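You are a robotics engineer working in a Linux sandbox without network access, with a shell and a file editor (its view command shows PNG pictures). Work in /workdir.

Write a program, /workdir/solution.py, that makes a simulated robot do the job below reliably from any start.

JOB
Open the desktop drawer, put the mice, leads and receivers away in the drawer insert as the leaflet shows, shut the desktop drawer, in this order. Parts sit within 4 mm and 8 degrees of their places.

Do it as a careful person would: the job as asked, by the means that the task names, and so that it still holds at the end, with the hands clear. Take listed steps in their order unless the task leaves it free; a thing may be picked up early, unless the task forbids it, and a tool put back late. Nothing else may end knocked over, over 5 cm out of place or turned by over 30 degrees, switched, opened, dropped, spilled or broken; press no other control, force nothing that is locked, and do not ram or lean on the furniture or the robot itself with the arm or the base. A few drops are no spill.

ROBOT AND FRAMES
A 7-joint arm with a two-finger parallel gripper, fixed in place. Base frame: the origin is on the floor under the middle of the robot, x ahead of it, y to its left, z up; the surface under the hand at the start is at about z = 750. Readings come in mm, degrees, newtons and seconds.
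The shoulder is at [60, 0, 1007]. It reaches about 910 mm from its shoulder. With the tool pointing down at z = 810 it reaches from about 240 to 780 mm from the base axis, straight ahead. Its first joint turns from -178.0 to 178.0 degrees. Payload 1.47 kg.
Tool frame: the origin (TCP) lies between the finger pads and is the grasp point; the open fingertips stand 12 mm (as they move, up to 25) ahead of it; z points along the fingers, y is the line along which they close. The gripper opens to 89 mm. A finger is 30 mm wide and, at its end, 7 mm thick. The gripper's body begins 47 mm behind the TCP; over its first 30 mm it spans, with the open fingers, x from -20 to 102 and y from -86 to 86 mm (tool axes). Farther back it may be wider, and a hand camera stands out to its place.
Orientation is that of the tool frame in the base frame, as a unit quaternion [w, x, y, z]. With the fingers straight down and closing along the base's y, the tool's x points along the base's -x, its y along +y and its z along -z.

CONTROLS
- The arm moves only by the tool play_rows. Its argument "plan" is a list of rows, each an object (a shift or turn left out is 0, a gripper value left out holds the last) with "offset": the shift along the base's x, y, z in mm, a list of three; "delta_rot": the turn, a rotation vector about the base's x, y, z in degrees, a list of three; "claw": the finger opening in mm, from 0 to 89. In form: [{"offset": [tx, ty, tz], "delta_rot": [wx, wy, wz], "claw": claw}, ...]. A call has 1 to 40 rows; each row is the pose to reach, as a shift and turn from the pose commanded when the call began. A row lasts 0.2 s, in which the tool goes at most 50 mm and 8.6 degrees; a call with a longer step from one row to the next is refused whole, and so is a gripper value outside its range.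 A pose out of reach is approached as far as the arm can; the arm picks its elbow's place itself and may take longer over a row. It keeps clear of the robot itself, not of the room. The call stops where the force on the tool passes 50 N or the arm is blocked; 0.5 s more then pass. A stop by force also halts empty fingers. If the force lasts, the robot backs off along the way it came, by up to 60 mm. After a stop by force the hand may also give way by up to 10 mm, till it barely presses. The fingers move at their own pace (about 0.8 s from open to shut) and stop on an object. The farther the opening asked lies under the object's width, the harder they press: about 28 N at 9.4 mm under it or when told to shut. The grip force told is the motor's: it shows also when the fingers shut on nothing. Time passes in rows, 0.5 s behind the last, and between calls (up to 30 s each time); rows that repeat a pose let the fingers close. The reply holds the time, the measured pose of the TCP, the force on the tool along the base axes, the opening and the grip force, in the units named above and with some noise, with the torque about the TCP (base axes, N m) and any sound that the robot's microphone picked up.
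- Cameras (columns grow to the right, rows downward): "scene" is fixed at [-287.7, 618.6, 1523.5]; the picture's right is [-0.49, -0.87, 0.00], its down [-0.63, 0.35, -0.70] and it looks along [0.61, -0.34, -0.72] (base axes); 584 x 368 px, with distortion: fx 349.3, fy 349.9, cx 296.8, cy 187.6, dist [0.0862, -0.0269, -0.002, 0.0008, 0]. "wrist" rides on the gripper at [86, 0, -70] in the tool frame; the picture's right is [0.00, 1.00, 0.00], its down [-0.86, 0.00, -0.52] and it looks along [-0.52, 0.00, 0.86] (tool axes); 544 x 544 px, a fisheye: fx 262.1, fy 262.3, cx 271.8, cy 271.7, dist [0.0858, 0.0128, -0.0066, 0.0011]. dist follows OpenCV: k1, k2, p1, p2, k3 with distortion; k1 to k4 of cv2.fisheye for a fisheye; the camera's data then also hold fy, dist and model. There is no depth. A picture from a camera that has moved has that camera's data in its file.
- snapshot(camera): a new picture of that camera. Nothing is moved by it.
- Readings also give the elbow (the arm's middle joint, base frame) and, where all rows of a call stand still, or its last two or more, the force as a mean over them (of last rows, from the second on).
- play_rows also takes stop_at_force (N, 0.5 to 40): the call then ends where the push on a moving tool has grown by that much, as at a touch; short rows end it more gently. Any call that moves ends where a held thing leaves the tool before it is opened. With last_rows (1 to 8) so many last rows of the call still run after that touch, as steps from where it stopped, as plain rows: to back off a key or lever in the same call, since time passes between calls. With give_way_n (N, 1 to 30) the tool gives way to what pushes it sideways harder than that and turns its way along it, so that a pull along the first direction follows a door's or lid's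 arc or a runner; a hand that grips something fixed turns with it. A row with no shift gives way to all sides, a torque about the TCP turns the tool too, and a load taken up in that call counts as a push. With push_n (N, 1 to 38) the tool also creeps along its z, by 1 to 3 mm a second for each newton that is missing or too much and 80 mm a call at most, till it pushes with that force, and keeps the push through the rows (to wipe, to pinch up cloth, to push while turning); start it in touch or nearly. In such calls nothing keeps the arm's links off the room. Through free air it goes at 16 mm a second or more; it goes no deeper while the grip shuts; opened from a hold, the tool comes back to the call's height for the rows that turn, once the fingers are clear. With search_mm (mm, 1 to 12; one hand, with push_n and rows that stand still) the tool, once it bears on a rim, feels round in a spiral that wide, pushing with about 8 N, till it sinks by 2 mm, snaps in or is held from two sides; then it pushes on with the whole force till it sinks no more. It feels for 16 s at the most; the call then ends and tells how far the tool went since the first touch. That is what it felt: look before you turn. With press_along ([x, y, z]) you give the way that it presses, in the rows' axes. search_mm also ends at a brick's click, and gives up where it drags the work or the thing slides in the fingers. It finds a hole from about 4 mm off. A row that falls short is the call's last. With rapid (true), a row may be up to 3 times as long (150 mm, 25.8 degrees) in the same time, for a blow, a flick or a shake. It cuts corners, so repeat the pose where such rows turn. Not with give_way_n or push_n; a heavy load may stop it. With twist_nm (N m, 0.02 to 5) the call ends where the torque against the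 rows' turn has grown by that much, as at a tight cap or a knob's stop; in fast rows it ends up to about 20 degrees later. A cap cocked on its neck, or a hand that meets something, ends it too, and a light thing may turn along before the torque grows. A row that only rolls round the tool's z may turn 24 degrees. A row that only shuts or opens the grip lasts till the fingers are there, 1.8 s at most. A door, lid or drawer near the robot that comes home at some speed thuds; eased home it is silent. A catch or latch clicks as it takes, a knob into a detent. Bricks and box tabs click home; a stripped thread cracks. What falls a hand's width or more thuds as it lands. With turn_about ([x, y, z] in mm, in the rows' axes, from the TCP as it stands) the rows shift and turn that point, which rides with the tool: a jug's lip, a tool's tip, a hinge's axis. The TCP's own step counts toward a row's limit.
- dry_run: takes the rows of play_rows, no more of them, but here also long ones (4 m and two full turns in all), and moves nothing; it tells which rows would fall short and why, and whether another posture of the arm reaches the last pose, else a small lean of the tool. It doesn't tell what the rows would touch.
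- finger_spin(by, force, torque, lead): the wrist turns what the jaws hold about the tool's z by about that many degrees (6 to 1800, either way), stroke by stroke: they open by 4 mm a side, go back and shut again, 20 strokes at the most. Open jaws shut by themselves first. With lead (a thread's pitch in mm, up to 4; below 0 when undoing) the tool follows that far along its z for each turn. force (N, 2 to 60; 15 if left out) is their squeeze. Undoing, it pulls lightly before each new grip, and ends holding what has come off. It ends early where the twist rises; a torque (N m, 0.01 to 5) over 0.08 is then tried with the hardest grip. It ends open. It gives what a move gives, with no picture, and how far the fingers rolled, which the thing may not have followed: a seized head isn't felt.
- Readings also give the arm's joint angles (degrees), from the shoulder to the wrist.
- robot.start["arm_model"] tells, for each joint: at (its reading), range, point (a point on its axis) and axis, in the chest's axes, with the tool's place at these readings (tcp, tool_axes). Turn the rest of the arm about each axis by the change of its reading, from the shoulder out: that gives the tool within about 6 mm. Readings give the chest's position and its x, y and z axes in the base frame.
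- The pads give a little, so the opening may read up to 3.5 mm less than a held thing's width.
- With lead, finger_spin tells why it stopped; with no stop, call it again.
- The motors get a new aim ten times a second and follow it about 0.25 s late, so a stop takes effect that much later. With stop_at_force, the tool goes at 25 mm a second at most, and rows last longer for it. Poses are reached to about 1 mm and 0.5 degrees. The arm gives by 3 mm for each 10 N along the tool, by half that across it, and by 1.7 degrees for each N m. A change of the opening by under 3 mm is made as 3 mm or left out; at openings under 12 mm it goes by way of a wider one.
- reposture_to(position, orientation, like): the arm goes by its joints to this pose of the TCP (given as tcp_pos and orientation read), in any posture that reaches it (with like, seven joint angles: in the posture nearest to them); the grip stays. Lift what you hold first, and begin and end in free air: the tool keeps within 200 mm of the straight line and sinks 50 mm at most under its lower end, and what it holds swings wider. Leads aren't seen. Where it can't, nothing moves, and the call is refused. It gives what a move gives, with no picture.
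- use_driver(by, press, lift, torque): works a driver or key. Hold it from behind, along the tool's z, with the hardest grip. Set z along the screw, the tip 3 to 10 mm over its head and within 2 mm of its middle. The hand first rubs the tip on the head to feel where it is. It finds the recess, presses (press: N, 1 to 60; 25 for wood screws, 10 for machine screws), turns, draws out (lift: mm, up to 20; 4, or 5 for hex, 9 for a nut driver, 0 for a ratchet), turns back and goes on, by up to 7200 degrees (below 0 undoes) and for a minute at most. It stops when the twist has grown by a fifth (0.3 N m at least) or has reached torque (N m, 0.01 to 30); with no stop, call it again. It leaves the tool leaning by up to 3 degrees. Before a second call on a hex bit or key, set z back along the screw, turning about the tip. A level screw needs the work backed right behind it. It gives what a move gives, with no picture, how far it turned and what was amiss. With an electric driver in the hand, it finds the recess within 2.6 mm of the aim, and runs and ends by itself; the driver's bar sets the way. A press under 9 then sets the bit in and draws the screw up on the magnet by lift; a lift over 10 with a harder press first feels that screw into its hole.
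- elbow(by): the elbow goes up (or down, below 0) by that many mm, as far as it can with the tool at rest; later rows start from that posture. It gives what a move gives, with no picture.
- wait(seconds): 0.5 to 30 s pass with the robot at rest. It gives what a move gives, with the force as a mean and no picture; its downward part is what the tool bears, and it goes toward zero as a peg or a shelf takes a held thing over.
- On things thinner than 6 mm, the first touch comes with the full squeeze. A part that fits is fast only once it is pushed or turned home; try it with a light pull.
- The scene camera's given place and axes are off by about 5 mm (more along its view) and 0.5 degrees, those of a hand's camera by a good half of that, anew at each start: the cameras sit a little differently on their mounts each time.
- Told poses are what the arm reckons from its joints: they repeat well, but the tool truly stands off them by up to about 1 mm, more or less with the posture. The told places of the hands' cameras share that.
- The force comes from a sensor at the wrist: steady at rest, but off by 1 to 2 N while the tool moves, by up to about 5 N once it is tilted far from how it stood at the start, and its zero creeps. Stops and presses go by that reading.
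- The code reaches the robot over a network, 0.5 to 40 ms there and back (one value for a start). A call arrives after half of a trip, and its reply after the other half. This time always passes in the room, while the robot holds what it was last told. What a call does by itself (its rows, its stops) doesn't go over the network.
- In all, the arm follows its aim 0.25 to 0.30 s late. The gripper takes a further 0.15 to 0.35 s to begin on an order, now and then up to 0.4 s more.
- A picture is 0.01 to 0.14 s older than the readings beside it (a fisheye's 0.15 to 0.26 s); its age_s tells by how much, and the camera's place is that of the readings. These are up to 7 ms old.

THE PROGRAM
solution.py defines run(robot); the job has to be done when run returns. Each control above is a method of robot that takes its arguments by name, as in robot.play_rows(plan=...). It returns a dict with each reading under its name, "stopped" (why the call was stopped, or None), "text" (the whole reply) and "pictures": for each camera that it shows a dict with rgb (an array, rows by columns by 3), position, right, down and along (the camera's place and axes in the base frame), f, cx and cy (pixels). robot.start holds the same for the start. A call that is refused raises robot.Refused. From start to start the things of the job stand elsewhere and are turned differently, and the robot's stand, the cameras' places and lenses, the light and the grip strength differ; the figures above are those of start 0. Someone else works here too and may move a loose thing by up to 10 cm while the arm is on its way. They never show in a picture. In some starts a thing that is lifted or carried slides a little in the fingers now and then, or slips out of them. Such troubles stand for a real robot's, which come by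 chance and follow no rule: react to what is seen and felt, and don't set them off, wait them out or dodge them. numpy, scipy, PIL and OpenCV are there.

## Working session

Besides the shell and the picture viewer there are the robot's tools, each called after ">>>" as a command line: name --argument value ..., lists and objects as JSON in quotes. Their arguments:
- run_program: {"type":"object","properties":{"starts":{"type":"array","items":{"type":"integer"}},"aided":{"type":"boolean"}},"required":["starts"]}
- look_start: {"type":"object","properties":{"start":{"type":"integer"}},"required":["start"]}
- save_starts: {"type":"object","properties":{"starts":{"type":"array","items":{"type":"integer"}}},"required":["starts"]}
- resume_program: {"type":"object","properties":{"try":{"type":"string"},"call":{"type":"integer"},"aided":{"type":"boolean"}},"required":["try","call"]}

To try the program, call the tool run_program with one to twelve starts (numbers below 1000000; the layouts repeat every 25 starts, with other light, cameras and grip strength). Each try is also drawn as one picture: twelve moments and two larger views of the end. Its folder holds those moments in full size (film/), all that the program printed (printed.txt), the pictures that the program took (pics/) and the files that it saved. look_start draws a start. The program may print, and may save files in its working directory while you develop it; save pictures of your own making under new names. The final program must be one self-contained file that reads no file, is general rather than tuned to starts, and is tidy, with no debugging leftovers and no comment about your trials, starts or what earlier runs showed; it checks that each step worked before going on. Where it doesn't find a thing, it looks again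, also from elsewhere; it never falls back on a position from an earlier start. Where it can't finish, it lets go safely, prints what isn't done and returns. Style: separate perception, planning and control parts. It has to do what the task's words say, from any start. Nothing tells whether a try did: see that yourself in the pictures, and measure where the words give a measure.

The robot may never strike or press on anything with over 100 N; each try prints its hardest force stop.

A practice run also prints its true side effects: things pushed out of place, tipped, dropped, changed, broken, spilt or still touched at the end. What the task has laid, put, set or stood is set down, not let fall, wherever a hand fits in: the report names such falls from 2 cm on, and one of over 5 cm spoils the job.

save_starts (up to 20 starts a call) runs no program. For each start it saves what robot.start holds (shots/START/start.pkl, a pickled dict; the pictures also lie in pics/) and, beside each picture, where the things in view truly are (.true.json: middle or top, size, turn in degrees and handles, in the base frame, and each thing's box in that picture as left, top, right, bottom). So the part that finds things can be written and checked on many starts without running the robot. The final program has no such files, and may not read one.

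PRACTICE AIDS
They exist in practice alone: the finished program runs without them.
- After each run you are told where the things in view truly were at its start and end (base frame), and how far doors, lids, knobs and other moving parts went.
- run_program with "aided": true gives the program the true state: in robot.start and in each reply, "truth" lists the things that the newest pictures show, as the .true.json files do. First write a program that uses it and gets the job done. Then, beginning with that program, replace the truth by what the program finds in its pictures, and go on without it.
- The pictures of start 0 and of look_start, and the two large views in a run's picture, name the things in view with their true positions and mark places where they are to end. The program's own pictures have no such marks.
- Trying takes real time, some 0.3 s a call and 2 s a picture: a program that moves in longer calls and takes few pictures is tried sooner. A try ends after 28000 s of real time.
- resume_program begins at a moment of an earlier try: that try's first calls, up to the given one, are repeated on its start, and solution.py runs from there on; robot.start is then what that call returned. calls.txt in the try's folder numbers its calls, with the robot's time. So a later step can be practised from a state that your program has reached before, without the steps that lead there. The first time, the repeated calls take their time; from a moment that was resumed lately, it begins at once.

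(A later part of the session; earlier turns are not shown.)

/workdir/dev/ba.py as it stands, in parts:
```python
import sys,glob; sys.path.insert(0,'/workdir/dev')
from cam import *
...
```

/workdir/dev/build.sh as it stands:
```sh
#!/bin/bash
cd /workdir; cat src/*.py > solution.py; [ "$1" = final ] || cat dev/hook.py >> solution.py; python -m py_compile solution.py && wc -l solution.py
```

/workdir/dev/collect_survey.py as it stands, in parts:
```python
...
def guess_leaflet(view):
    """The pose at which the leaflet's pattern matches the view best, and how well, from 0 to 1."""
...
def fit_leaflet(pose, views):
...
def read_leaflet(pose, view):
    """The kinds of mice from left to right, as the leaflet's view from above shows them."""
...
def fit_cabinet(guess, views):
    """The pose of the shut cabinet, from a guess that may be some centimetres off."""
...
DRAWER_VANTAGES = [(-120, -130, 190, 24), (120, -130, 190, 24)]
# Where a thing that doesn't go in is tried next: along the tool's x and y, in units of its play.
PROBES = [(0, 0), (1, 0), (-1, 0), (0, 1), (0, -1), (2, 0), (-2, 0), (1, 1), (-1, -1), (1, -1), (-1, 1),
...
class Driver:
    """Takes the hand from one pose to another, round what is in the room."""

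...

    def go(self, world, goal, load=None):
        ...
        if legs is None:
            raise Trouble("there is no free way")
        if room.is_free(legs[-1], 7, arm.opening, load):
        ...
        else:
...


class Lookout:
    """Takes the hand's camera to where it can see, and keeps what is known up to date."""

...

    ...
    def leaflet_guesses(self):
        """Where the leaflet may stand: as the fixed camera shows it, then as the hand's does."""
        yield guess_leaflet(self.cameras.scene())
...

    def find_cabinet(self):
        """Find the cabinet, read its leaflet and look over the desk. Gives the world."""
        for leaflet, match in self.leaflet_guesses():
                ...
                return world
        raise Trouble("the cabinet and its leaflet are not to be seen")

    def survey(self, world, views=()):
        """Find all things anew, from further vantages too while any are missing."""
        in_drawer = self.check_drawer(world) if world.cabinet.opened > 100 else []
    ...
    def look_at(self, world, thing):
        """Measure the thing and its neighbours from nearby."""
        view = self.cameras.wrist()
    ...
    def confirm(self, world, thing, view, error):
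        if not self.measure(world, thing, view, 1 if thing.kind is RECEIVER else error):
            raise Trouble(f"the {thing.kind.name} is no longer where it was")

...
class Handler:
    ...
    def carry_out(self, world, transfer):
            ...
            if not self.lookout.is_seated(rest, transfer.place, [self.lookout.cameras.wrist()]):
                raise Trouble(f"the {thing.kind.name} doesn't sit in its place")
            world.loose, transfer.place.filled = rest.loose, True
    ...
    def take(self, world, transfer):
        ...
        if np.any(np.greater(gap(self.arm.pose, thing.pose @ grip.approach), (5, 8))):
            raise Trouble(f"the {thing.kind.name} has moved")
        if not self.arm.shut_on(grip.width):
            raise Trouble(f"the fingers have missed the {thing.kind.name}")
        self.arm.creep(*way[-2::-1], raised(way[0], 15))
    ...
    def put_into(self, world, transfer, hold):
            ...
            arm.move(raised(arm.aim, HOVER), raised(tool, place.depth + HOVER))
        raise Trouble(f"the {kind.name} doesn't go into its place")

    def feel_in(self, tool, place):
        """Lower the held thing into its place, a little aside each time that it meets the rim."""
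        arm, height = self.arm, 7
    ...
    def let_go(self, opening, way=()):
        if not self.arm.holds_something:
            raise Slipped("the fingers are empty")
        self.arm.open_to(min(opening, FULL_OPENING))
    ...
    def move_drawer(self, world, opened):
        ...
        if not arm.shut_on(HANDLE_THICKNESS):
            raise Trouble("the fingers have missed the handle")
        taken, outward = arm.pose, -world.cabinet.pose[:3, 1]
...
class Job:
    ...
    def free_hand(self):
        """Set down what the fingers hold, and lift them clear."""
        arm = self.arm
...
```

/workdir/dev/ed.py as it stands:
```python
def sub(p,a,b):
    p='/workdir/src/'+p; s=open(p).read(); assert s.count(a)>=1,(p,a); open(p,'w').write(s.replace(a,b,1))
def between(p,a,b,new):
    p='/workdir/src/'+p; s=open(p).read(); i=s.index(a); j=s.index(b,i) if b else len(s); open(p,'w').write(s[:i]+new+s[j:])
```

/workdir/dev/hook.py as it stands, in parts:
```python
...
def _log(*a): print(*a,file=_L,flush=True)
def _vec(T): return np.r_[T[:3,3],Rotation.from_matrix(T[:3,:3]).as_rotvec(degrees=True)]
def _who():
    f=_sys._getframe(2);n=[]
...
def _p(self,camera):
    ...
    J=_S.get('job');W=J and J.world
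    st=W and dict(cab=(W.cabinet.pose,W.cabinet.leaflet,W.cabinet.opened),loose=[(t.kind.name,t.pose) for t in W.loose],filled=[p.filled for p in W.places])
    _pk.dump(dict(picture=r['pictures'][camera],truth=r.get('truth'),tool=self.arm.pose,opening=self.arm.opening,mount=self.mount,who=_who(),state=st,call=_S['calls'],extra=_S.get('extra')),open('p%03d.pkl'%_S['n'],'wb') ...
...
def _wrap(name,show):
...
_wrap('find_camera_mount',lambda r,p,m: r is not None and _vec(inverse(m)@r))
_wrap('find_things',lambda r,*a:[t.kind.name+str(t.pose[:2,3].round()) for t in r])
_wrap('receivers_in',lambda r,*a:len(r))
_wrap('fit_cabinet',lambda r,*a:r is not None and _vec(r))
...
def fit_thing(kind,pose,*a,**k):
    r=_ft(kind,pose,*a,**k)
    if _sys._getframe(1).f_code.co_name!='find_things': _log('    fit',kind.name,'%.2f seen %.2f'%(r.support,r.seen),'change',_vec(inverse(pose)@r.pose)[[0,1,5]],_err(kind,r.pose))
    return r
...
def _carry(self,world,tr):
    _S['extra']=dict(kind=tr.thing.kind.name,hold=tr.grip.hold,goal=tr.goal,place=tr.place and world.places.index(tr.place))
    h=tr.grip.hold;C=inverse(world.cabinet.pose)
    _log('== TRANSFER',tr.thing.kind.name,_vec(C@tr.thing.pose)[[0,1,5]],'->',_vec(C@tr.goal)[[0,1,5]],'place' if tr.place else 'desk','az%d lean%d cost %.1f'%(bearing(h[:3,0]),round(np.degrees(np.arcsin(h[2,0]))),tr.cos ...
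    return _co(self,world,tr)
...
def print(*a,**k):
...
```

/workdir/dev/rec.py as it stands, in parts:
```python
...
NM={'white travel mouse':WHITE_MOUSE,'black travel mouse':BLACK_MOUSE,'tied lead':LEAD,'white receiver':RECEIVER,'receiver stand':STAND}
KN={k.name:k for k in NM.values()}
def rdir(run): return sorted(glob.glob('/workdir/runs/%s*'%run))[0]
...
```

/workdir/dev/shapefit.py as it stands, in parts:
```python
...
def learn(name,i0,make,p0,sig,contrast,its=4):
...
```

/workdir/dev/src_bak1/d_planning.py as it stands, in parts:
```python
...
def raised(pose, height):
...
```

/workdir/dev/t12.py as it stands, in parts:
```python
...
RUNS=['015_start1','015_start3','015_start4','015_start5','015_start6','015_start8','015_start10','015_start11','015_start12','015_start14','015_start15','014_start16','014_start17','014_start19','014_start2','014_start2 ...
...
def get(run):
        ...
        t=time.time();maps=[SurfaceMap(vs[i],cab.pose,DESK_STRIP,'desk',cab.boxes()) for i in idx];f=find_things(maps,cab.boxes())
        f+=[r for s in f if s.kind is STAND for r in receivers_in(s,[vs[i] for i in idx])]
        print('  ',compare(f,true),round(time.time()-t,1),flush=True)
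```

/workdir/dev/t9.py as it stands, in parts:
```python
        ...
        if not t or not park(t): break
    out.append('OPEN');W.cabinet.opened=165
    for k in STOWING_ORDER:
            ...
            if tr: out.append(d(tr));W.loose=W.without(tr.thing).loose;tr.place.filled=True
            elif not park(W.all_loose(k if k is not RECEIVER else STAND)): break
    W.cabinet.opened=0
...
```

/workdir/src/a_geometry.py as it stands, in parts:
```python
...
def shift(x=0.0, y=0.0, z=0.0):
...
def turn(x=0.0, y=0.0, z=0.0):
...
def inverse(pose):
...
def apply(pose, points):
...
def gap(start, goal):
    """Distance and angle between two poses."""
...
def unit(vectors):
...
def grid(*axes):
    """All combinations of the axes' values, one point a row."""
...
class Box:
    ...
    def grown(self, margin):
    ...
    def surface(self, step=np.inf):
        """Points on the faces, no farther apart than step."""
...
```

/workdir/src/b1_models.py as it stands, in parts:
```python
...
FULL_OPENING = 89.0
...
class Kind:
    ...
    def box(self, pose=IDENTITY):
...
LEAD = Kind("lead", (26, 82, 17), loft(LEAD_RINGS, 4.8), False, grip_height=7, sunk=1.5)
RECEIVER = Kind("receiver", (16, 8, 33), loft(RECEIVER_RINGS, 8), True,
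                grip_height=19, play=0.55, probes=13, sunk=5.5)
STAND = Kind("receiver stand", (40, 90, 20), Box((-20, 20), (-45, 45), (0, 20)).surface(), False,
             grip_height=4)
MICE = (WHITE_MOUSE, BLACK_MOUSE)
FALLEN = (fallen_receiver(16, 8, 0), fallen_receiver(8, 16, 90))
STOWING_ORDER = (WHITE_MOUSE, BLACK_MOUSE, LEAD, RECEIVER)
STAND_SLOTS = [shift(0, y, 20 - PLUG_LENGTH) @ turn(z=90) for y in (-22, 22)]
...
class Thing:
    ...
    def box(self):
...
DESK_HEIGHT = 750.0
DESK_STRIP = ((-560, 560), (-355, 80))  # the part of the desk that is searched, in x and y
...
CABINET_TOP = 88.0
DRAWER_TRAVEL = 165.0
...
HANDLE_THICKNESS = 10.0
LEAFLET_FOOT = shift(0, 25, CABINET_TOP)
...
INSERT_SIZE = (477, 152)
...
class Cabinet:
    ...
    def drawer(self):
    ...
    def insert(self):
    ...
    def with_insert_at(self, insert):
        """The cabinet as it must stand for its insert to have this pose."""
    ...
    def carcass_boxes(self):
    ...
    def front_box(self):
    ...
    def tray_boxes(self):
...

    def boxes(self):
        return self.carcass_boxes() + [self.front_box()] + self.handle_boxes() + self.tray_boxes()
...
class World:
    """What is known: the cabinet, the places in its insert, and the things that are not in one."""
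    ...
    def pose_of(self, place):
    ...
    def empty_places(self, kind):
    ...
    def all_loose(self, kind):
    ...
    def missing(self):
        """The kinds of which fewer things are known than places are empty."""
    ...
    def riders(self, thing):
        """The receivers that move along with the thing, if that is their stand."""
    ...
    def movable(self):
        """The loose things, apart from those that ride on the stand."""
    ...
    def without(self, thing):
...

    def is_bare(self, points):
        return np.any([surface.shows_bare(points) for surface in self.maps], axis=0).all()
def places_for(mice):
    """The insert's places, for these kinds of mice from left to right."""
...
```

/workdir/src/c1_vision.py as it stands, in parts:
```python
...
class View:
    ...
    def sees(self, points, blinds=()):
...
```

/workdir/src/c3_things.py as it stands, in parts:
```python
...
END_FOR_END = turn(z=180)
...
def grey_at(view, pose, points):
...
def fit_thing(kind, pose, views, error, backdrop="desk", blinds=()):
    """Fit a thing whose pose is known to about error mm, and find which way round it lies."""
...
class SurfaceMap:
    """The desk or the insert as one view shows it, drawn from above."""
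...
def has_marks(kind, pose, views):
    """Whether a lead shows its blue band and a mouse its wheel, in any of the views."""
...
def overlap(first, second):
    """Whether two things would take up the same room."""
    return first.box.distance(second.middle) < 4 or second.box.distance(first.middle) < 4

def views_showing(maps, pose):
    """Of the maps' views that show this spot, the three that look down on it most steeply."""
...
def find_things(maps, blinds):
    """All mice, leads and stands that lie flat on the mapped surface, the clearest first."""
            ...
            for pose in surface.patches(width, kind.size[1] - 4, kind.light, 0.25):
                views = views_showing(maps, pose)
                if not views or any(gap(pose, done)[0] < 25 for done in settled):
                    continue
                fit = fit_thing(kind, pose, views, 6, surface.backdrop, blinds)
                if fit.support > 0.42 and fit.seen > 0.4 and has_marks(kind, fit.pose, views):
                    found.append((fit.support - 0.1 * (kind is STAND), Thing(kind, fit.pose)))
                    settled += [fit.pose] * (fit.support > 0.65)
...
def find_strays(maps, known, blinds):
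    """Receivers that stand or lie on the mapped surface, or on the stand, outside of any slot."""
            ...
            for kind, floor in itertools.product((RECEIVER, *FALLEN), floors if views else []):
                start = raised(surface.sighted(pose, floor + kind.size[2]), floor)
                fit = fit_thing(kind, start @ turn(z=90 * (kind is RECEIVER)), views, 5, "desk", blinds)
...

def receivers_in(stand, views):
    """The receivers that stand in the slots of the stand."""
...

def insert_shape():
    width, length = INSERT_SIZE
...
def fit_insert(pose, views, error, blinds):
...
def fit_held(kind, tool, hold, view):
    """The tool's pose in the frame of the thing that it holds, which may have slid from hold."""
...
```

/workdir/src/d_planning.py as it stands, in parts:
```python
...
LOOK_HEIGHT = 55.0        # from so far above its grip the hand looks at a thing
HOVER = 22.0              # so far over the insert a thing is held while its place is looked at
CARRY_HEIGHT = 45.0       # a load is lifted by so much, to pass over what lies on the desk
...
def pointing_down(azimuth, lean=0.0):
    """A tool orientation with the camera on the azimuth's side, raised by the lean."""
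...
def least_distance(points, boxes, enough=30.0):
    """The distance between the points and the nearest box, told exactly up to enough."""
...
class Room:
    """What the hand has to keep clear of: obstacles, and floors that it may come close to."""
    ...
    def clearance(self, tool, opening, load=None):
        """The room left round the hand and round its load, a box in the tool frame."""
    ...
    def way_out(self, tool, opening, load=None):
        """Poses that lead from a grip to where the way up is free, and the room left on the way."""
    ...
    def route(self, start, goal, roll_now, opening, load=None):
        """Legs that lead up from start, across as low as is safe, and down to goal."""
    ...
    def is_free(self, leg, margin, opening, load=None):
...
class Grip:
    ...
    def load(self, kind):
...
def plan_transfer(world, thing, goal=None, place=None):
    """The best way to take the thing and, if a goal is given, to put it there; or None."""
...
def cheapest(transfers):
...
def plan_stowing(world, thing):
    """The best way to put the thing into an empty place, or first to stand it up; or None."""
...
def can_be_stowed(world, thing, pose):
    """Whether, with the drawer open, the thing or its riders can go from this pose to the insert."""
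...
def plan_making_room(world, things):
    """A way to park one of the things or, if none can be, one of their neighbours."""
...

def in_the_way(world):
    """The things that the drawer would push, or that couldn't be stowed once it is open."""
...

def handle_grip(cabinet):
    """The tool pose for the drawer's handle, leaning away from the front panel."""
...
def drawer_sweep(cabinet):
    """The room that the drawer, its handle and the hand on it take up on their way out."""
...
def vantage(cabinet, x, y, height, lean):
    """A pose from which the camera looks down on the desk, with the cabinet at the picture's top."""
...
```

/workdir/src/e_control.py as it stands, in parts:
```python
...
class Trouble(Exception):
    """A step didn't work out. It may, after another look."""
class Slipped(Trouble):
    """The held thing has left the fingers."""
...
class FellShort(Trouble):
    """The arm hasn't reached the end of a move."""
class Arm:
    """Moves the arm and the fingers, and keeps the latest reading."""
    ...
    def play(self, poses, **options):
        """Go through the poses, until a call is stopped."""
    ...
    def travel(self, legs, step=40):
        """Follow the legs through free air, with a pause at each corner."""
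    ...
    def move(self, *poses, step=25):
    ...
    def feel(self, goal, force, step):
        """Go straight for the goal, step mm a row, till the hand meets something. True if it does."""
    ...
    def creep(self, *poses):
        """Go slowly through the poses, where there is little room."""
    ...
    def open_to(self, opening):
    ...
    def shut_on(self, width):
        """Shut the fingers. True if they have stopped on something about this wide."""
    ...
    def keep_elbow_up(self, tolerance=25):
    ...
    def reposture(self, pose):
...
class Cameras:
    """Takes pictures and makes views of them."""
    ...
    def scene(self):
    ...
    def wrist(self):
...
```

```bash
cd /workdir/dev; cat > /tmp/e.py <<'E'
import sys; sys.path.insert(0,'/workdir/dev')
from ed import *
f='c3_things.py'
sub(f,'return first.box.distance(second.middle) < 4 or second.box.distance(first.middle) < 4','return first.box.distance(second.middle) < 3 or second.box.distance(first.middle) < 3')
between(f,'            views = views_showing(maps, pose)\n            spot','                start = raised(surface','''            views = views_showing(maps, pose)
            under = {thing.kind for thing in known if thing.box.distance(apply(pose, (0, 0, 14))) < 4}
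            if not views or under - {STAND}:
                continue
            for kind, floor in itertools.product((RECEIVER, *FALLEN), {0, STAND.size[2] * bool(under)}):
''')
E
python /tmp/e.py; cat > ../src/f_skills.py <<'E'


# ======================================================================================
# Skills: looking round, handling things and working the drawer
# ======================================================================================

# Vantages, in the cabinet's frame: x, y, height, lean.
FRONT_VANTAGE = (0, -190, 300, 35)
DESK_VANTAGES = [[(-320, -170, 290, 14), (0, -190, 290, 14), (320, -170, 290, 14)],
                 [(400, -110, 220, 20), (150, -230, 220, 22),
                  (-150, -230, 220, 22), (-400, -110, 220, 20)]]
DRAWER_VANTAGES = [(-120, -130, 190, 24), (120, -130, 190, 24)]
# Where a thing that doesn't go in is tried next: along the tool's x and y, in units of its play.
PROBES = [(0, 0), (1, 0), (-1, 0), (0, 1), (0, -1), (2, 0), (-2, 0),
          (1, 1), (-1, -1), (1, -1), (-1, 1), (3, 0), (-3, 0)]


class Driver:
    """Takes the hand from one pose to another, round what is in the room."""

    def __init__(self, arm):
        self.arm = arm

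    def go(self, world, goal, load=None):
        arm, room = self.arm, Room(world)
        for tolerance in (25, 0, 0):
            arm.keep_elbow_up(tolerance)
            legs = room.route(arm.aim, goal, arm.roll, arm.opening, load)
            if legs is None:
                raise Trouble("there is no free way")
            with contextlib.suppress(FellShort):
                arm.travel(legs[:2])
                break
        else:
            raise FellShort("the arm doesn't get to where it should go")
        arm.keep_elbow_up()
        if room.is_free(legs[2], 7, arm.opening, load):
            arm.move(goal, step=40)
        else:
            arm.creep(goal)


class Lookout:
    """Takes the hand's camera to where it can see, and keeps what is known up to date."""

    def __init__(self, arm, cameras):
        self.arm, self.cameras, self.driver = arm, cameras, Driver(arm)

    def views_from(self, world, vantages):
        poses = [vantage(world.cabinet, *numbers) for numbers in vantages]
        if gap(self.arm.pose, poses[-1])[0] < gap(self.arm.pose, poses[0])[0]:
            poses.reverse()
        views = []
        for pose in poses:
            try:
                self.driver.go(world, pose)
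            except FellShort:
                self.arm.reposture(pose)
            if abs(self.arm.elbow_swing) > 90:
                self.arm.reposture(pose)
            self.arm.open_to(FULL_OPENING)
            views.append(self.cameras.wrist())
        return views

    def leaflet_guesses(self):
        """Where the leaflet may stand: as the fixed camera shows it, then as the hand's does."""
        yield guess_leaflet(self.cameras.scene())
        for heading in (0, 45, 90, -45, -90):
            self.arm.reposture(turn(z=heading) @ shift(400, 0, DESK_HEIGHT + 400) @ pointing_down(0, 60))
            yield guess_leaflet(self.cameras.wrist())

    def find_cabinet(self):
        """Find the cabinet, read its leaflet and look over the desk. Gives the world."""
        for leaflet, match in self.leaflet_guesses():
            if match < 0.6:
                continue
            world = World(Cabinet(leaflet @ inverse(LEAFLET_FOOT), leaflet), [])
            self.arm.reposture(vantage(world.cabinet, *FRONT_VANTAGE))
            views = self.views_from(world, [FRONT_VANTAGE]) + self.views_from(world, DESK_VANTAGES[0])
            views = self.cameras.calibrate(views)
            leaflet = fit_leaflet(leaflet, views[:1])
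            if leaflet is None:
                continue
            pose = fit_cabinet(leaflet @ inverse(LEAFLET_FOOT), views)
            mice = read_leaflet(leaflet, views[0])
            if pose is not None and mice:
                world = World(Cabinet(pose, leaflet), places_for(mice))
                self.survey(world, views)
                return world
        raise Trouble("the cabinet and its leaflet are not to be seen")

    def survey(self, world, views=()):
        """Find all things anew, from further vantages too while any are missing."""
        insert_maps = self.check_drawer(world) if world.cabinet.is_open else []
        in_drawer = self.astray_in_drawer(world, insert_maps)
        boxes, maps = world.cabinet.boxes(), []
        for vantages in DESK_VANTAGES:
            maps += [SurfaceMap(view, world.cabinet.pose, DESK_STRIP, "desk", boxes)
                     for view in views or self.views_from(world, vantages)]
            world.maps, views = maps, []
            world.learn(in_drawer + find_things(maps, boxes))
            for stand in world.all_loose(STAND):
                world.learn(world.loose + receivers_in(stand, [surface.view for surface in maps]))
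            for surfaces, blinds in ((maps, boxes), (insert_maps, world.cabinet.blinds())):
                if RECEIVER in world.missing():
                    world.learn(world.loose + find_strays(surfaces, world.things(), blinds))
            if not world.missing():
                return

    def check_drawer(self, world):
        """See which places are filled. Gives maps of the insert."""
        views = self.views_from(world, DRAWER_VANTAGES)
        self.locate_insert(world, views, 4)
        for place in world.places:
            place.filled = self.is_seated(world, place, views)
        ranges = [(-size / 2, size / 2) for size in INSERT_SIZE]
        return [SurfaceMap(view, world.cabinet.insert, ranges, "insert", world.cabinet.blinds())
                for view in views]

    @staticmethod
    def astray_in_drawer(world, maps):
        """The mice and leads that are in the drawer, but don't sit in their places."""
        seated, astray = replace(world, loose=[]).things(), []
        for thing in find_things(maps, world.cabinet.blinds()):
            if thing.kind is STAND or any(overlap(thing, other) for other in seated):
                continue
            for place in world.places:
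                pocket = world.pose_of(place)
                if place.kind.size == thing.kind.size and gap(raised(pocket, place.depth), thing.pose)[0] < 6:
                    thing.pose = raised(thing.pose, -place.depth)
            astray.append(thing)
        return astray

    @staticmethod
    def locate_insert(world, views, error, blinds=()):
        blinds = [world.cabinet.front_box(), *blinds] + [thing.box.grown(3) for thing in world.things()]
        fit = fit_insert(world.cabinet.insert, views, error, blinds)
        if fit.support > 0.5:
            world.cabinet = world.cabinet.with_insert_at(fit.pose)

    @staticmethod
    def is_seated(world, place, views):
        kind, pose = place.kind, world.pose_of(place)
        fit = fit_thing(kind, pose, views, 3, "insert", [world.cabinet.front_box()])
        distance, angle = gap(fit.pose, pose)
        return fit.support > 0.5 and distance < 3.3 and angle < 6 and has_marks(kind, fit.pose, views)

    def look_at(self, world, thing):
        """Measure the thing and its neighbours from nearby."""
        view = self.cameras.wrist()
        near = [other for other in world.movable() if gap(other.pose, thing.pose)[0] < 150]
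        for other in [other for other in near if other is not thing] + [thing]:
            fit = self.measure(world, other, view, 5 if other in near else 1.5)
            if fit.support > 0.4 and fit.seen > 0.3:
                world.correct(other, fit.pose)
            elif other is thing:
                raise Trouble(f"the {thing.kind.name} is no longer where it was")

    def check_unmoved(self, world, thing):
        """Make sure that the thing is between the open fingers, as far as it shows."""
        fit = self.measure(world, thing, self.cameras.wrist(), 2)
        distance, angle = gap(fit.pose, thing.pose)
        if fit.seen > 0.6 and (fit.support < 0.25 or distance > 5 or 8 < angle < 172):
            raise Trouble(f"the {thing.kind.name} has moved")

    @staticmethod
    def measure(world, thing, view, error):
        blinds = world.cabinet.boxes()[:-1] + [other.box for other in world.without(thing).things()]
        return fit_thing(thing.kind, thing.pose, [view], error, "desk" if thing.on_desk else "insert", blinds)


class Handler:
    """Takes things, carries them and sets them down, and moves the drawer."""

    def __init__(self, arm, lookout):
        self.arm, self.lookout, self.driver = arm, lookout, Driver(arm)

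    def carry_out(self, world, transfer):
        """Do the transfer. False if a close look shows that it has to be planned anew."""
        thing, place = transfer.thing, transfer.place
        transfer = self.reach_for(world, transfer)
        if transfer is None:
            return False
        hold = self.take(world, transfer)
        rest = world.without(thing)
        try:
            if place:
                self.put_into(rest, transfer, hold)
            else:
                self.put_on_desk(rest, transfer)
        except Trouble:
            if self.arm.holds_something and thing.on_desk:
                self.put_on_desk(rest, replace(transfer, goal=thing.pose))
            raise
        world.cabinet, world.loose = rest.cabinet, rest.loose + world.moved(thing, transfer.goal)
        if place:
            if not self.lookout.is_seated(rest, place, [self.lookout.cameras.wrist()]):
                raise Trouble(f"the {thing.kind.name} doesn't sit in its place")
            world.loose, place.filled = rest.loose, True
        return True

    @staticmethod
    def way_in(world, tool, transfer):
        """The poses that lead down to a grip, from where the way up is free; or None."""
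        way, _ = Room(world).way_out(tool, transfer.grip.opening, transfer.grip.load(transfer.thing.kind))
        return way and way[::-1]

    def reach_for(self, world, transfer):
        """Bring the hand over the thing and look at it. Gives the transfer, amended if need be."""
        thing, looked = transfer.thing, False
        for _ in range(5):
            way = self.way_in(world.without(thing), thing.pose @ transfer.grip.approach, transfer)
            if way is None:
                transfer = plan_transfer(world, thing, transfer.goal, transfer.place)
                if transfer is None:
                    break
                continue
            hover = raised(way[0], LOOK_HEIGHT)
            self.arm.open_to(transfer.grip.opening)
            if looked and max(gap(self.arm.pose, hover)) < 12:
                self.arm.move(hover)
                return transfer
            self.driver.go(world, hover)
            self.lookout.look_at(world, thing)
            looked = True
        return None

    def take(self, world, transfer):
        """Grip the thing and lift it. Gives the tool's pose in its frame."""
        arm, thing, grip = self.arm, transfer.thing, transfer.grip
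        way = self.way_in(world.without(thing), thing.pose @ grip.approach, transfer)
        arm.creep(*way)
        if thing.kind in (*MICE, LEAD, STAND):
            self.lookout.check_unmoved(world, thing)
        off_x, _, off_z = apply(inverse(way[-1]), arm.pose[:3, 3])
        if not arm.shut_on(grip.width):
            raise Trouble(f"the fingers have missed the {thing.kind.name}")
        arm.creep(*way[-2::-1], raised(way[0], 15))
        arm.move(raised(way[0], CARRY_HEIGHT))
        return grip.hold @ shift(off_x, 0, off_z)

    def put_on_desk(self, world, transfer):
        arm, grip, kind = self.arm, transfer.grip, transfer.thing.kind
        tool = transfer.goal @ grip.hold
        way = self.way_in(world, tool, transfer) or [tool]
        self.driver.go(world, raised(way[0], CARRY_HEIGHT), grip.load(kind))
        arm.creep(*(way[:-1] or [raised(tool, 12)]))
        arm.feel(raised(tool, -4), 3, 1.5)
        self.let_go(grip.opening, way[-2::-1])

    def put_into(self, world, transfer, hold):
        arm, place, kind = self.arm, transfer.place, transfer.thing.kind
        on_place = inverse(world.pose_of(place)) @ transfer.goal
        self.driver.go(world, raised(transfer.goal @ hold, place.depth + HOVER), transfer.grip.load(kind))
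        for _ in range(3):
            view = self.lookout.cameras.wrist()
            hold = fit_held(kind, arm.pose, hold, view)
            self.lookout.locate_insert(world, [view], 1.5, [kind.box(arm.pose @ inverse(hold)).grown(1)])
            tool = world.pose_of(place) @ on_place @ hold
            if Room(world).clearance(tool, transfer.grip.width + 10) < 0:
                break
            if self.feel_in(tool, place):
                self.let_go(transfer.grip.width + 10)
                return
            arm.move(raised(arm.aim, HOVER), raised(tool, place.depth + HOVER))
        raise Trouble(f"the {kind.name} doesn't go into its place")

    def feel_in(self, tool, place):
        """Lower the held thing into its place, a little aside each time that it meets the rim."""
        kind, tried, start = place.kind, [], place.depth + 7
        for x, y in PROBES[:kind.probes]:
            aim = shift(*(tool[:3, 0] * x + tool[:3, 1] * y) * (1, 1, 0) * kind.play) @ tool
            left = self.lower(aim, start)
            if left < kind.sunk:
                return True
            tried.append((left, aim))
            start = max(left, place.depth) + 3
        left, aim = min(tried, key=lambda entry: entry[0])
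        return left < place.depth - 2.5 and self.lower(aim, start) < place.depth - 2.5

    def lower(self, aim, start):
        """Feel down to the aim from this height over it. Gives the height at which the hand stops."""
        arm = self.arm
        arm.move(raised(arm.aim, max(aim[2, 3] + start - arm.aim[2, 3], 0)), raised(aim, start))
        arm.feel(raised(aim, -3), 3, 1.5)
        return arm.pose[2, 3] - aim[2, 3]

    def let_go(self, opening, way=()):
        if not self.arm.holds_something:
            raise Slipped("the fingers are empty")
        self.arm.open_to(min(opening, FULL_OPENING))
        self.arm.creep(*way)
        self.arm.move(raised(self.arm.aim, LOOK_HEIGHT))

    def free_hand(self, world):
        """Set down what the fingers hold, and lift them clear."""
        arm = self.arm
        with contextlib.suppress(Trouble):
            if arm.holds_something:
                arm.feel(raised(arm.pose, DESK_HEIGHT - arm.pose[2, 3]), 4, 4)
        with contextlib.suppress(Trouble):
            arm.open_to(min(arm.opening + 10, FULL_OPENING))
            if world and arm.pose[2, 3] < DESK_HEIGHT + CABINET_TOP + 40:
                way, _ = Room(World(world.cabinet, [])).way_out(arm.aim, arm.opening)
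                way = way or [arm.aim]
                arm.creep(*way[1:], raised(way[-1], LOOK_HEIGHT))

    def move_drawer(self, world, opened):
        """Pull or push the drawer by its handle; at either end, gently up to its stop."""
        arm, start = self.arm, world.cabinet.opened
        tool = handle_grip(world.cabinet)
        arm.open_to(HANDLE_THICKNESS + 20)
        self.driver.go(world, tool @ shift(z=-60))
        arm.creep(tool)
        if not arm.shut_on(HANDLE_THICKNESS):
            raise Trouble("the fingers have missed the handle")
        taken, outward = arm.pose, -world.cabinet.pose[:3, 1]
        to_stop, way = opened in (0, DRAWER_TRAVEL), opened - start
        slack = np.copysign(10, way) * to_stop
        try:
            stopped = (arm.feel(shift(*outward * (way - slack)) @ taken, 9, 5)
                       or to_stop and arm.feel(shift(*outward * (way + slack)) @ taken, 9, 1.5))
        finally:
            moved = (arm.pose[:3, 3] - taken[:3, 3]) @ outward
            world.cabinet = replace(world.cabinet, opened=start + moved)
        arm.open_to(HANDLE_THICKNESS + 20)
        arm.move(arm.aim @ shift(z=-60))
        if stopped != to_stop or abs(moved - way) > 6:
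            raise Trouble("the drawer hasn't gone to where it should")
        world.cabinet = replace(world.cabinet, opened=opened)
E
cat > ../src/g_job.py <<'E'


# ======================================================================================
# The job
# ======================================================================================

MOST_STEPS = 80
MOST_TROUBLES = 7  # one after another
AJAR = 60.0        # to here the drawer goes back when something is too close to it to be gripped


class Job:
    """Chooses each step by what is known, and looks at everything anew after a trouble."""

    def __init__(self, robot):
        self.arm = Arm(robot)
        self.lookout = Lookout(self.arm, Cameras(robot, self.arm))
        self.handler = Handler(self.arm, self.lookout)
        self.world = None
        self.just_surveyed = False
        self.stand_home = None  # where the stand has to go back to

    def do(self):
        troubles = 0
        for _ in range(MOST_STEPS):
            try:
                if troubles and self.world and not self.just_surveyed:
                    self.survey()
                step = self.next_step()
                if step is None:
                    return
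                step()
                troubles = 0
            except Trouble as trouble:
                troubles += 1
                self.just_surveyed = False
                self.handler.free_hand(self.world)
                print(f"{'Looking again' if troubles < MOST_TROUBLES else 'Giving up'}, as {trouble}.")
                if troubles == MOST_TROUBLES:
                    return

    def next_step(self):
        world = self.world
        if world is None:
            return self.find_cabinet
        if not all(place.filled for place in world.places):
            return self.stow_next if world.cabinet.is_open else self.open_drawer
        if world.cabinet.opened != 0:
            return self.shut_drawer
        return None if self.stand_home is None else self.return_stand

    def find_cabinet(self):
        self.world = self.lookout.find_cabinet()
        self.just_surveyed = True

    def survey(self):
        self.lookout.survey(self.world)
        self.just_surveyed = True

    def carry_out(self, transfer):
        self.just_surveyed = False
        return self.handler.carry_out(self.world, transfer)

    def move_drawer(self, opened):
        self.just_surveyed = False
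        self.handler.move_drawer(self.world, opened)

    def make_room(self, things):
        """Park one of the things, or a neighbour. False if none of them can be."""
        transfer = plan_making_room(self.world, things)
        if transfer is None:
            return False
        if transfer.thing.kind is STAND and self.stand_home is None:
            self.stand_home = transfer.thing.pose
        self.carry_out(transfer)
        return True

    def open_drawer(self):
        """Take one thing out of the drawer's way or, once it is seen to be clear, open the drawer."""
        world = self.world
        if world.cabinet.opened == 0 and world.missing():
            raise Trouble(f"a {world.missing()[0].name} is not to be seen")
        things = in_the_way(world)
        if things and self.make_room(things):
            return
        if any(blocks_drawer(world.cabinet, thing) for thing in things):
            raise Trouble(f"the {things[0].kind.name} can't be taken out of the drawer's way")
        if not self.just_surveyed:
            self.survey()
            return
        self.move_drawer(DRAWER_TRAVEL)
        self.lookout.check_drawer(world)

    def stow_next(self):
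        world = self.world
        kind = next(kind for kind in STOWING_ORDER if world.empty_places(kind))
        things = world.all_loose(kind)
        if not things:
            raise Trouble(f"a {kind.name} is not to be seen")
        transfer = cheapest(plan_stowing(world, thing) for thing in things)
        if transfer:
            self.carry_out(transfer)
        elif not self.make_room(things):
            if not any(thing.on_desk for thing in things + world.all_loose(STAND)):
                raise Trouble(f"there is no room to grip the {kind.name}")
            self.move_drawer(AJAR)

    def shut_drawer(self):
        if not self.world.cabinet.is_open:
            self.move_drawer(DRAWER_TRAVEL)
        self.lookout.check_drawer(self.world)
        if not all(place.filled for place in self.world.places):
            raise Trouble("not everything sits in its place")
        self.move_drawer(0)

    def return_stand(self):
        for stand in self.world.all_loose(STAND):
            home = self.stand_home
            if gap(stand.pose, home)[1] > 90:
                home = home @ END_FOR_END
            distance, angle = gap(stand.pose, home)
            if distance < 15 and angle < 10:
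                self.stand_home = None
                return
            transfer = plan_transfer(self.world, stand, home)
            if transfer:
                self.carry_out(transfer)
                self.survey()
                return
        raise Trouble("the stand can't be put back")

    def withdraw(self):
        if self.world:
            with contextlib.suppress(Trouble):
                Driver(self.arm).go(self.world, vantage(self.world.cabinet, *FRONT_VANTAGE))

    def left_undone(self):
        if self.world is None:
            return ["the whole job"]
        undone = [f"putting away a {place.kind.name}" for place in self.world.places if not place.filled]
        if self.world.cabinet.opened != 0:
            undone.append("shutting the drawer")
        if self.stand_home is not None:
            undone.append("putting the receiver stand back")
        return undone


def run(robot):
    job = Job(robot)
    job.do()
    job.withdraw()
    undone = job.left_undone()
    print(f"Not done: {', '.join(undone)}." if undone else "Everything is put away and the drawer is shut.")
E
cat > /tmp/e.py <<'E'
import sys; sys.path.insert(0,'/workdir/dev')
from ed import *
f='b1_models.py'
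sub(f,'''    def boxes(self):''','''    def blinds(self):
        """What may hide a part of the insert."""
        return self.carcass_boxes() + [self.front_box()]

    def boxes(self):''')
sub(f,'''    def is_bare(self''','''    def learn(self, found):
        """Take the things found, clearest first, as the loose ones: no more than there can be."""
        self.loose = []
        for thing in found:
            places = [place for place in self.places if place.kind.name == thing.kind.name]
            most = sum(not place.filled for place in places) if places else 1
            if len(self.all_loose(thing.kind)) < most:
                self.loose.append(thing)

    def correct(self, thing, pose):
        for part, moved in zip([thing, *self.riders(thing)], self.moved(thing, pose)):
            part.pose = moved.pose

    def is_bare(self''')
f='d_planning.py'
between(f,'def in_the_way(world):','def handle_grip','''def blocks_drawer(cabinet, thing):
    in_drawer = cabinet.tray_boxes()[-1].distance(thing.pose[:3, 3]) < 2
    return not in_drawer and least_distance(thing.box.surface(10), drawer_sweep(cabinet)) < 6


def in_the_way(world):
    """The things that the drawer would push, or that couldn't be stowed once it is open."""
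    things = [thing for thing in world.movable() if thing.on_desk]
    return ([thing for thing in things if blocks_drawer(world.cabinet, thing)]
            or [thing for thing in things if not can_be_stowed(world, thing, thing.pose)])


''')
sub(f,'''    in_drawer = cabinet.tray_boxes()[-1].distance(thing.pose[:3, 3]) < 2
    return not in_drawer and least_distance''','''    return least_distance''')
E
python /tmp/e.py; sed -i "s/W.cabinet.opened=165/W.cabinet.opened=165./; s/W.all_loose(k if k is not RECEIVER else STAND)/W.all_loose(k)/" t9.py; export OMP_NUM_THREADS=1 OPENBLAS_NUM_THREADS=1; (python t9.py > /tmp/t9.txt 2>&1 &) ; python t12.py > /tmp/t12.txt 2>&1; grep -E "MISS|EXTRA|FLIP|Error|Trace" -B1 /tmp/t12.txt | sed -E 's/[a-z]\([^)]*\) //g' | cut -c1-200; awk '/^   /{s+=$NF;n++}END{print s/n,n}' /tmp/t12.txt; sleep 60; cat /tmp/t9.txt | grep -cE "NOPARK|False"; wc -l /tmp/t9.txt
```

```text
   11.6
   FLIP 11.9
--
   10.9
   MISS receiver 9.6
--
   10.6
   MISS receiver 9.4
10.6621 29
0
11 /tmp/t9.txt
```

```bash
cd /workdir/dev; grep -E "^01|MISS" /tmp/t12.txt | grep MISS -B1 | cut -c1-14; cat > t13.py <<'E'
from t12 import *
for run in RUNS:
    vs,cab,true,C=get(run)
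    st=[t for t in true if t.kind is STAND][0]
    out=[]
    for slot in (st.pose@s for s in STAND_SLOTS):
        o=[]
        for i,v in enumerate(vs):
            head=apply(slot,[(0,0,33)])
            if v.sees(head)[0] and unit(v.eye-head)[0,2]>.6:
                h=grey_at(v,slot,grid((-4,0,4),[0],[33]));d=grey_at(v,st.pose,grid((-15,15),(-35,0,35),[20]))
                e=grey_at(v,slot,grid((-4,0,4),[0],[31]))
                o.append((round(float(unit(v.eye-head)[0,2]),2),round(float(np.log(np.median(h)/np.median(d))),1),round(float(np.log(np.median(e)/np.median(d))),1)))
        out.append(sorted(o)[::-1][:3])
    print(run[9:],out[0])
E
python t13.py
```

```text
015_start11 ca
   w(0.0 0.7 0
--
015_start15 ca
   w(0.7 0.4 -
1 [(0.87, 1.0, 1.0), (0.81, 1.2, 1.2)]
3 [(0.91, 1.1, 1.0), (0.89, 1.2, 1.2), (0.83, 1.5, 1.5)]
4 [(0.91, 1.2, 1.2), (0.88, 1.1, 1.1), (0.78, 1.2, 1.3)]
5 [(0.87, 1.0, 1.0), (0.81, 1.0, 1.0), (0.75, 1.0, 1.0)]
6 [(0.92, 1.1, 1.1), (0.82, 1.0, 1.0), (0.78, 1.1, 1.1)]
8 [(0.95, 1.0, 1.0), (0.87, 1.2, 1.2), (0.81, 1.0, 1.0)]
10 [(0.99, 1.0, 1.0), (0.9, 1.0, 1.0), (0.81, 1.0, 1.0)]
11 [(0.87, 1.0, 1.0), (0.77, 1.3, 1.3), (0.73, 1.0, 0.9)]
12 [(0.95, 1.2, 1.2), (0.88, 1.1, 1.1), (0.77, 1.1, 1.1)]
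14 [(0.85, 1.1, 1.1), (0.76, 1.2, 1.1), (0.71, 1.0, 1.0)]
15 [(0.88, 1.1, 1.1), (0.76, 1.1, 1.2), (0.72, 1.0, 1.1)]
16 [(0.87, 1.0, 1.0), (0.86, 1.1, 1.1)]
17 [(0.85, 1.1, 1.1), (0.72, 1.0, 1.1)]
19 [(0.95, 1.0, 1.0), (0.83, 1.0, 1.0), (0.81, 1.0, 1.0)]
2 [(0.99, 1.0, 1.0), (0.93, 1.1, 1.1), (0.92, 1.1, 1.1)]
22 [(0.94, 1.0, 1.0), (0.74, 1.0, 1.0), (0.7, 1.0, 1.0)]
7 [(0.88, 1.0, 1.1), (0.83, 1.1, 1.1)]
```

```bash
cd /workdir/dev; cat > t13.py <<'E'
from t12 import *
A=[];B=[]
for run in RUNS:
    vs,cab,true,C=get(run)
    st=[t for t in true if t.kind is STAND][0]
    for idx in ((0,1,2,3),(4,5,6,7)):
        if idx[-1]>=len(vs): continue
        maps=[SurfaceMap(vs[i],cab.pose,DESK_STRIP,'desk',cab.boxes()) for i in idx]
        sp=fit_thing(STAND,st.pose,views_showing(maps,st.pose),6,'desk').pose
        for slot in (sp@s for s in STAND_SLOTS):
            V=views_showing(maps,slot)
            f=fit_thing(RECEIVER,slot,V,2,'desk');A.append((round(f.support,2),round(f.seen,2),round(gap(f.pose,slot)[0],1)))
        f=fit_thing(RECEIVER,sp@shift(z=9)@turn(z=90),V,2,'desk');B.append((round(f.support,2),round(gap(f.pose,sp@shift(z=9))[0],1)))
print(sorted(A)[:8],max(a[2] for a in A));print(sorted(B)[-8:])
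E
python t13.py; cat /tmp/t9.txt | grep -cE "NOPARK|False"; wc -l /tmp/t9.txt
```

```text
[(0.8, 1.0, 0.6), (0.8, 1.0, 0.6), (0.82, 1.0, 0.7), (0.83, 1.0, 0.7), (0.83, 1.0, 0.8), (0.85, 1.0, 0.5), (0.85, 1.0, 2.7), (0.86, 0.5, 0.5)] 2.7
[(0.47, 9.1), (0.48, 6.9), (0.49, 4.9), (0.52, 6.7), (0.56, 4.9), (0.57, 3.6), (0.58, 3.6), (0.78, 3.9)]
0
11 /tmp/t9.txt
```

```bash
cd /workdir/dev; python - <<'E'
from ed import *
between('c3_things.py','def receivers_in','def insert_shape','''def receivers_in(stand, maps):
    """The receivers that stand in the slots of the stand."""
    found = []
    for slot in (stand.pose @ slot for slot in STAND_SLOTS):
        views = views_showing(maps, slot)
        fit = views and fit_thing(RECEIVER, slot, views, 2)
        if fit and fit.support > 0.65 and gap(fit.pose, slot)[0] < 3.5:
            found.append(Thing(RECEIVER, slot))
    return found


''')
sub('f_skills.py','receivers_in(stand, [surface.view for surface in maps])','receivers_in(stand, maps)')
E
sed -i 's/receivers_in(s,\[vs\[i\] for i in idx\])/receivers_in(s,maps)/' t12.py; ps aux | grep t9.py | head -2; cut -c1-250 /tmp/t9.txt | tail -4
```

```text
agent     4137  0.0  0.0   4320  2672 ?        S    10:00   0:00 grep t9.py
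  File "/workdir/dev/leaf1.py", line 3, in cabinet_truth
    dr=[t for t in ts if t['name']=='desktop drawer'][0]
       ~~~~~~~~~~~~~~~~~~~~~~~~~~~~~~~~~~~~~~~~~~~~~~^^^
IndexError: list index out of range
```

```bash
cd /workdir/dev; head -12 /tmp/t9.txt | cut -c1-150; grep -n "def layout" -A12 t8.py; cd /workdir; (OMP_NUM_THREADS=1 python dev/t9.py > /tmp/t9.txt 2>&1 &)
```

```text
Traceback (most recent call last):
  File "/workdir/dev/t9.py", line 8, in <module>
    cab,th=layout(i);W=World(cab,places_for([WHITE_MOUSE]*2+[BLACK_MOUSE]*2),th,[Bare()]);t0=time.time();out=[];home=None
           ~~~~~~^^^
  File "/workdir/dev/t8.py", line 6, in layout
    C,_=cabinet_truth(ts);th=truth_things(ts)
        ~~~~~~~~~~~~~^^^^
  File "/workdir/dev/leaf1.py", line 3, in cabinet_truth
    dr=[t for t in ts if t['name']=='desktop drawer'][0]
       ~~~~~~~~~~~~~~~~~~~~~~~~~~~~~~~~~~~~~~~~~~~~~~^^^
IndexError: list index out of range
2:def layout(i):
3-    ts=[]
4-    for f in glob.glob(f'shots/{i}/**/*.true.json',recursive=True):
5-        t=json.load(open(f));ts+=t if isinstance(t,list) else t['things']
6-    C,_=cabinet_truth(ts);th=truth_things(ts)
7-    if not any(t.kind is STAND for t in th):
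8-        r=[t for t in th if t.kind is RECEIVER];T=r[0].pose@turn(z=-90);T[:3,3]=(r[0].pose[:3,3]+r[1].pose[:3,3])/2-[0,0,9];th.append(Thing(STAND,T))
9-    return Cabinet(C,C@LEAFLET_FOOT),th
10-def desc(g):
11-    if g is None: return None
12-    h=g[0].hold;a=g[0].approach
13-    return 'az%d l%d c%.0f'%(bearing(h[:3,0]),round(np.degrees(np.arcsin(h[2,0]))),g[0].cost)
14-if __name__=='__main__':
```

```bash
cd /workdir; python - <<'E'
s=open('dev/hook.py').read()
s=s.replace("loose=[(t.kind.name,t.pose) for t in W.loose]","loose=[(_kn(t.kind),t.pose) for t in W.loose]")
s=s.replace("def _who():","def _kn(k): return k.name+('' if k not in FALLEN else str(FALLEN.index(k)))\ndef _who():")
s=s.replace("_wrap('find_things',lambda r,*a:[t.kind.name+str(t.pose[:2,3].round()) for t in r])","_wrap('find_things',lambda r,*a:[t.kind.name+str(t.pose[:2,3].round()) for t in r])\n_wrap('find_strays',lambda r,*a:[_kn(t.kind)+str(t.pose[:3,3].round()) for t in r])")
s=s.replace("if _sys._getframe(1).f_code.co_name!='find_things': _log('    fit',kind.name,","if _sys._getframe(1).f_code.co_name not in('find_things','find_strays','receivers_in'): _log('    fit',_kn(kind),")
s=s.replace("_S['extra']=dict(kind=tr.thing.kind.name","_S['extra']=dict(kind=_kn(tr.thing.kind)").replace("_log('== TRANSFER',tr.thing.kind.name","_log('== TRANSFER',_kn(tr.thing.kind)")
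open('dev/hook.py','w').write(s)
s=open('dev/rec.py').read()
s=s.replace("KN={k.name:k for k in NM.values()}","KN={k.name:k for k in NM.values()};KN.update(receiver0=FALLEN[0],receiver1=FALLEN[1])")
open('dev/rec.py','w').write(s)
E
dev/build.sh; sleep 200; cut -c1-220 /tmp/t9.txt | grep -E "NOPARK|False|Error"; wc -l /tmp/t9.txt
```

```text
2019 solution.py
25 /tmp/t9.txt
```

>>> run_program --starts '[2,7,9,19]' --aided true

```text
start 2: the program ran to its end; ended at 872 s after 416 calls; force stops 0; side effects: none; picture: runs/016_start2/film.png
truly, at the start (base frame, mm): desktop drawer middle [673.0, -80.0, 780.0], slid to 0.0 (shut 0.0, open 165.0); white travel mouse middle [434.0, 154.0, 766.0], turned 49.0 degrees; white travel mouse middle [324.0, 24.0, 766.0], turned -171.0 degrees; black travel mouse middle [332.0, -234.0, 766.0], turned -164.0 degrees; black travel mouse middle [382.0, -473.0, 766.0], turned -146.0 degrees; tied lead middle [516.0, -290.0, 758.0], turned 94.0 degrees; white receiver middle [459.0, 45.0, 775.0], turned -84.0 degrees; tied lead middle [530.0, -205.0, 758.0], turned 110.0 degrees; white receiver middle [464.0, 2.0, 775.0], turned -84.0 degrees; leaflet middle [733.0, -90.0, 971.0], turned -91.0 degrees; receiver stand middle [461.0, 23.0, 760.0], turned -84.0 degrees
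truly, at the end (base frame, mm): desktop drawer middle [673.0, -80.0, 780.0], slid to -0.0 (shut 0.0, open 165.0); receiver stand middle [461.0, 24.0, 760.0], turned -82.0 degrees; leaflet middle [733.0, -90.0, 971.0], turned -91.0 degrees
truly, parts that move: desktop drawer slides from 0 (shut) to 165 (open) mm: 0 at the start, 0 to 165 on the way, -0 at the end
#24 Looking again, as the white mouse is no longer where it was.
#48 Looking again, as the thing slipped out of the fingers.
#90 Looking again, as the thing slipped out of the fingers.
#344 Looking again, as the receiver stand is no longer where it was.
#363 Looking again, as the receiver stand is no longer where it was.
#381 Looking again, as the receiver stand is no longer where it was.
#405 Looking again, as the thing slipped out of the fingers.
#416 Everything is put away and the drawer is shut.
calls 416 pics 79 cpu 128 wall 1033

start 7: the program ran to its end; ended at 550 s after 284 calls; force stops 0; side effects: none; picture: runs/016_start7/film.png
truly, at the start (base frame, mm): desktop drawer middle [603.0, 419.0, 780.0], slid to 0.0 (shut 0.0, open 165.0); white travel mouse middle [341.0, 393.0, 766.0], turned 83.0 degrees; white travel mouse middle [277.0, 635.0, 766.0], turned -65.0 degrees; black travel mouse middle [703.0, -76.0, 766.0], turned -28.0 degrees; black travel mouse middle [549.0, 154.0, 766.0], turned 63.0 degrees; tied lead middle [506.0, 32.0, 758.0], turned -82.0 degrees; white receiver middle [239.0, 259.0, 775.0], turned -38.0 degrees; tied lead middle [525.0, 342.0, 758.0], turned -138.0 degrees; white receiver middle [274.0, 232.0, 775.0], turned -38.0 degrees
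truly, at the end (base frame, mm): desktop drawer middle [603.0, 419.0, 780.0], slid to 0.0 (shut 0.0, open 165.0); leaflet middle [628.0, 474.0, 971.0], turned -46.0 degrees; receiver stand middle [257.0, 245.0, 760.0], turned -38.0 degrees
truly, parts that move: desktop drawer slides from 0 (shut) to 165 (open) mm: 0 at the start, 0 to 165 on the way, 0 at the end
#120 Looking again, as the white mouse has moved.
#284 Everything is put away and the drawer is shut.
calls 284 pics 55 cpu 65 wall 680

start 9: the program ran to its end; ended at 252 s after 139 calls; force stops 0; side effects: none; picture: runs/016_start9/film.png
truly, at the start (base frame, mm): desktop drawer middle [80.0, 672.0, 780.0], slid to 0.0 (shut 0.0, open 165.0); white travel mouse middle [5.0, 453.0, 766.0], turned -175.0 degrees; white travel mouse middle [-267.0, 490.0, 766.0], turned 117.0 degrees; black travel mouse middle [268.0, 379.0, 766.0], turned -135.0 degrees; black travel mouse middle [462.0, 535.0, 766.0], turned 157.0 degrees; tied lead middle [170.0, 536.0, 758.0], turned -25.0 degrees; white receiver middle [-148.0, 327.0, 775.0], turned 17.0 degrees; tied lead middle [160.0, 384.0, 758.0], turned 34.0 degrees; white receiver middle [-106.0, 340.0, 775.0], turned 17.0 degrees
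truly, at the end (base frame, mm): desktop drawer middle [80.0, 672.0, 780.0], slid to 0.0 (shut 0.0, open 165.0); white travel mouse middle [5.0, 453.0, 766.0], turned -175.0 degrees; white travel mouse middle [-267.0, 490.0, 766.0], turned 117.0 degrees; black travel mouse middle [268.0, 379.0, 766.0], turned -135.0 degrees; black travel mouse middle [462.0, 535.0, 766.0], turned 157.0 degrees; tied lead middle [170.0, 536.0, 758.0], turned -25.0 degrees; white receiver middle [-148.0, 327.0, 775.0], turned 17.0 degrees; tied lead middle [160.0, 384.0, 758.0], turned 34.0 degrees; white receiver middle [-106.0, 340.0, 775.0], turned 17.0 degrees; receiver stand middle [-127.0, 334.0, 760.0], turned 17.0 degrees; leaflet middle [80.0, 734.0, 971.0], turned 0.0 degrees
truly, parts that move: desktop drawer slides from 0 (shut) to 165 (open) mm: 0 at the start, 0 to 0 on the way, 0 at the end
#17 Looking again, as reposture_to was refused: it found no way there; nothing moved.
#38 Looking again, as reposture_to was refused: it found no way there; nothing moved.
#59 Looking again, as reposture_to was refused: it found no way there; nothing moved.
#80 Looking again, as reposture_to was refused: it found no way there; nothing moved.
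#94 Looking again, as reposture_to was refused: it found no way there; nothing moved.
#117 Looking again, as reposture_to was refused: it found no way there; nothing moved.
#139 Giving up, as reposture_to was refused: it found no way there; nothing moved.
#139 Not done: the whole job.
calls 139 pics 38 cpu 89 wall 377

start 19: the program ran to its end; ended at 622 s after 316 calls; force stops 0; side effects: none; picture: runs/016_start19/film.png
truly, at the start (base frame, mm): desktop drawer middle [638.0, 454.0, 780.0], slid to 0.0 (shut 0.0, open 165.0); white travel mouse middle [182.0, 561.0, 766.0], turned 153.0 degrees; white travel mouse middle [178.0, 405.0, 766.0], turned 33.0 degrees; black travel mouse middle [541.0, 270.0, 766.0], turned 120.0 degrees; black travel mouse middle [604.0, 122.0, 766.0], turned -5.0 degrees; tied lead middle [458.0, 352.0, 758.0], turned 75.0 degrees; white receiver middle [314.0, 464.0, 775.0], turned -67.0 degrees; tied lead middle [758.0, -63.0, 758.0], turned -138.0 degrees; white receiver middle [331.0, 423.0, 775.0], turned -67.0 degrees
truly, at the end (base frame, mm): desktop drawer middle [638.0, 454.0, 780.0], slid to -0.0 (shut 0.0, open 165.0); leaflet middle [680.0, 505.0, 971.0], turned -45.0 degrees; receiver stand middle [322.0, 443.0, 760.0], turned -67.0 degrees
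truly, parts that move: desktop drawer slides from 0 (shut) to 165 (open) mm: 0 at the start, 0 to 165 on the way, -0 at the end
#36 Looking again, as the hand has met something.
#316 Everything is put away and the drawer is shut.
calls 316 pics 59 cpu 61 wall 768
```

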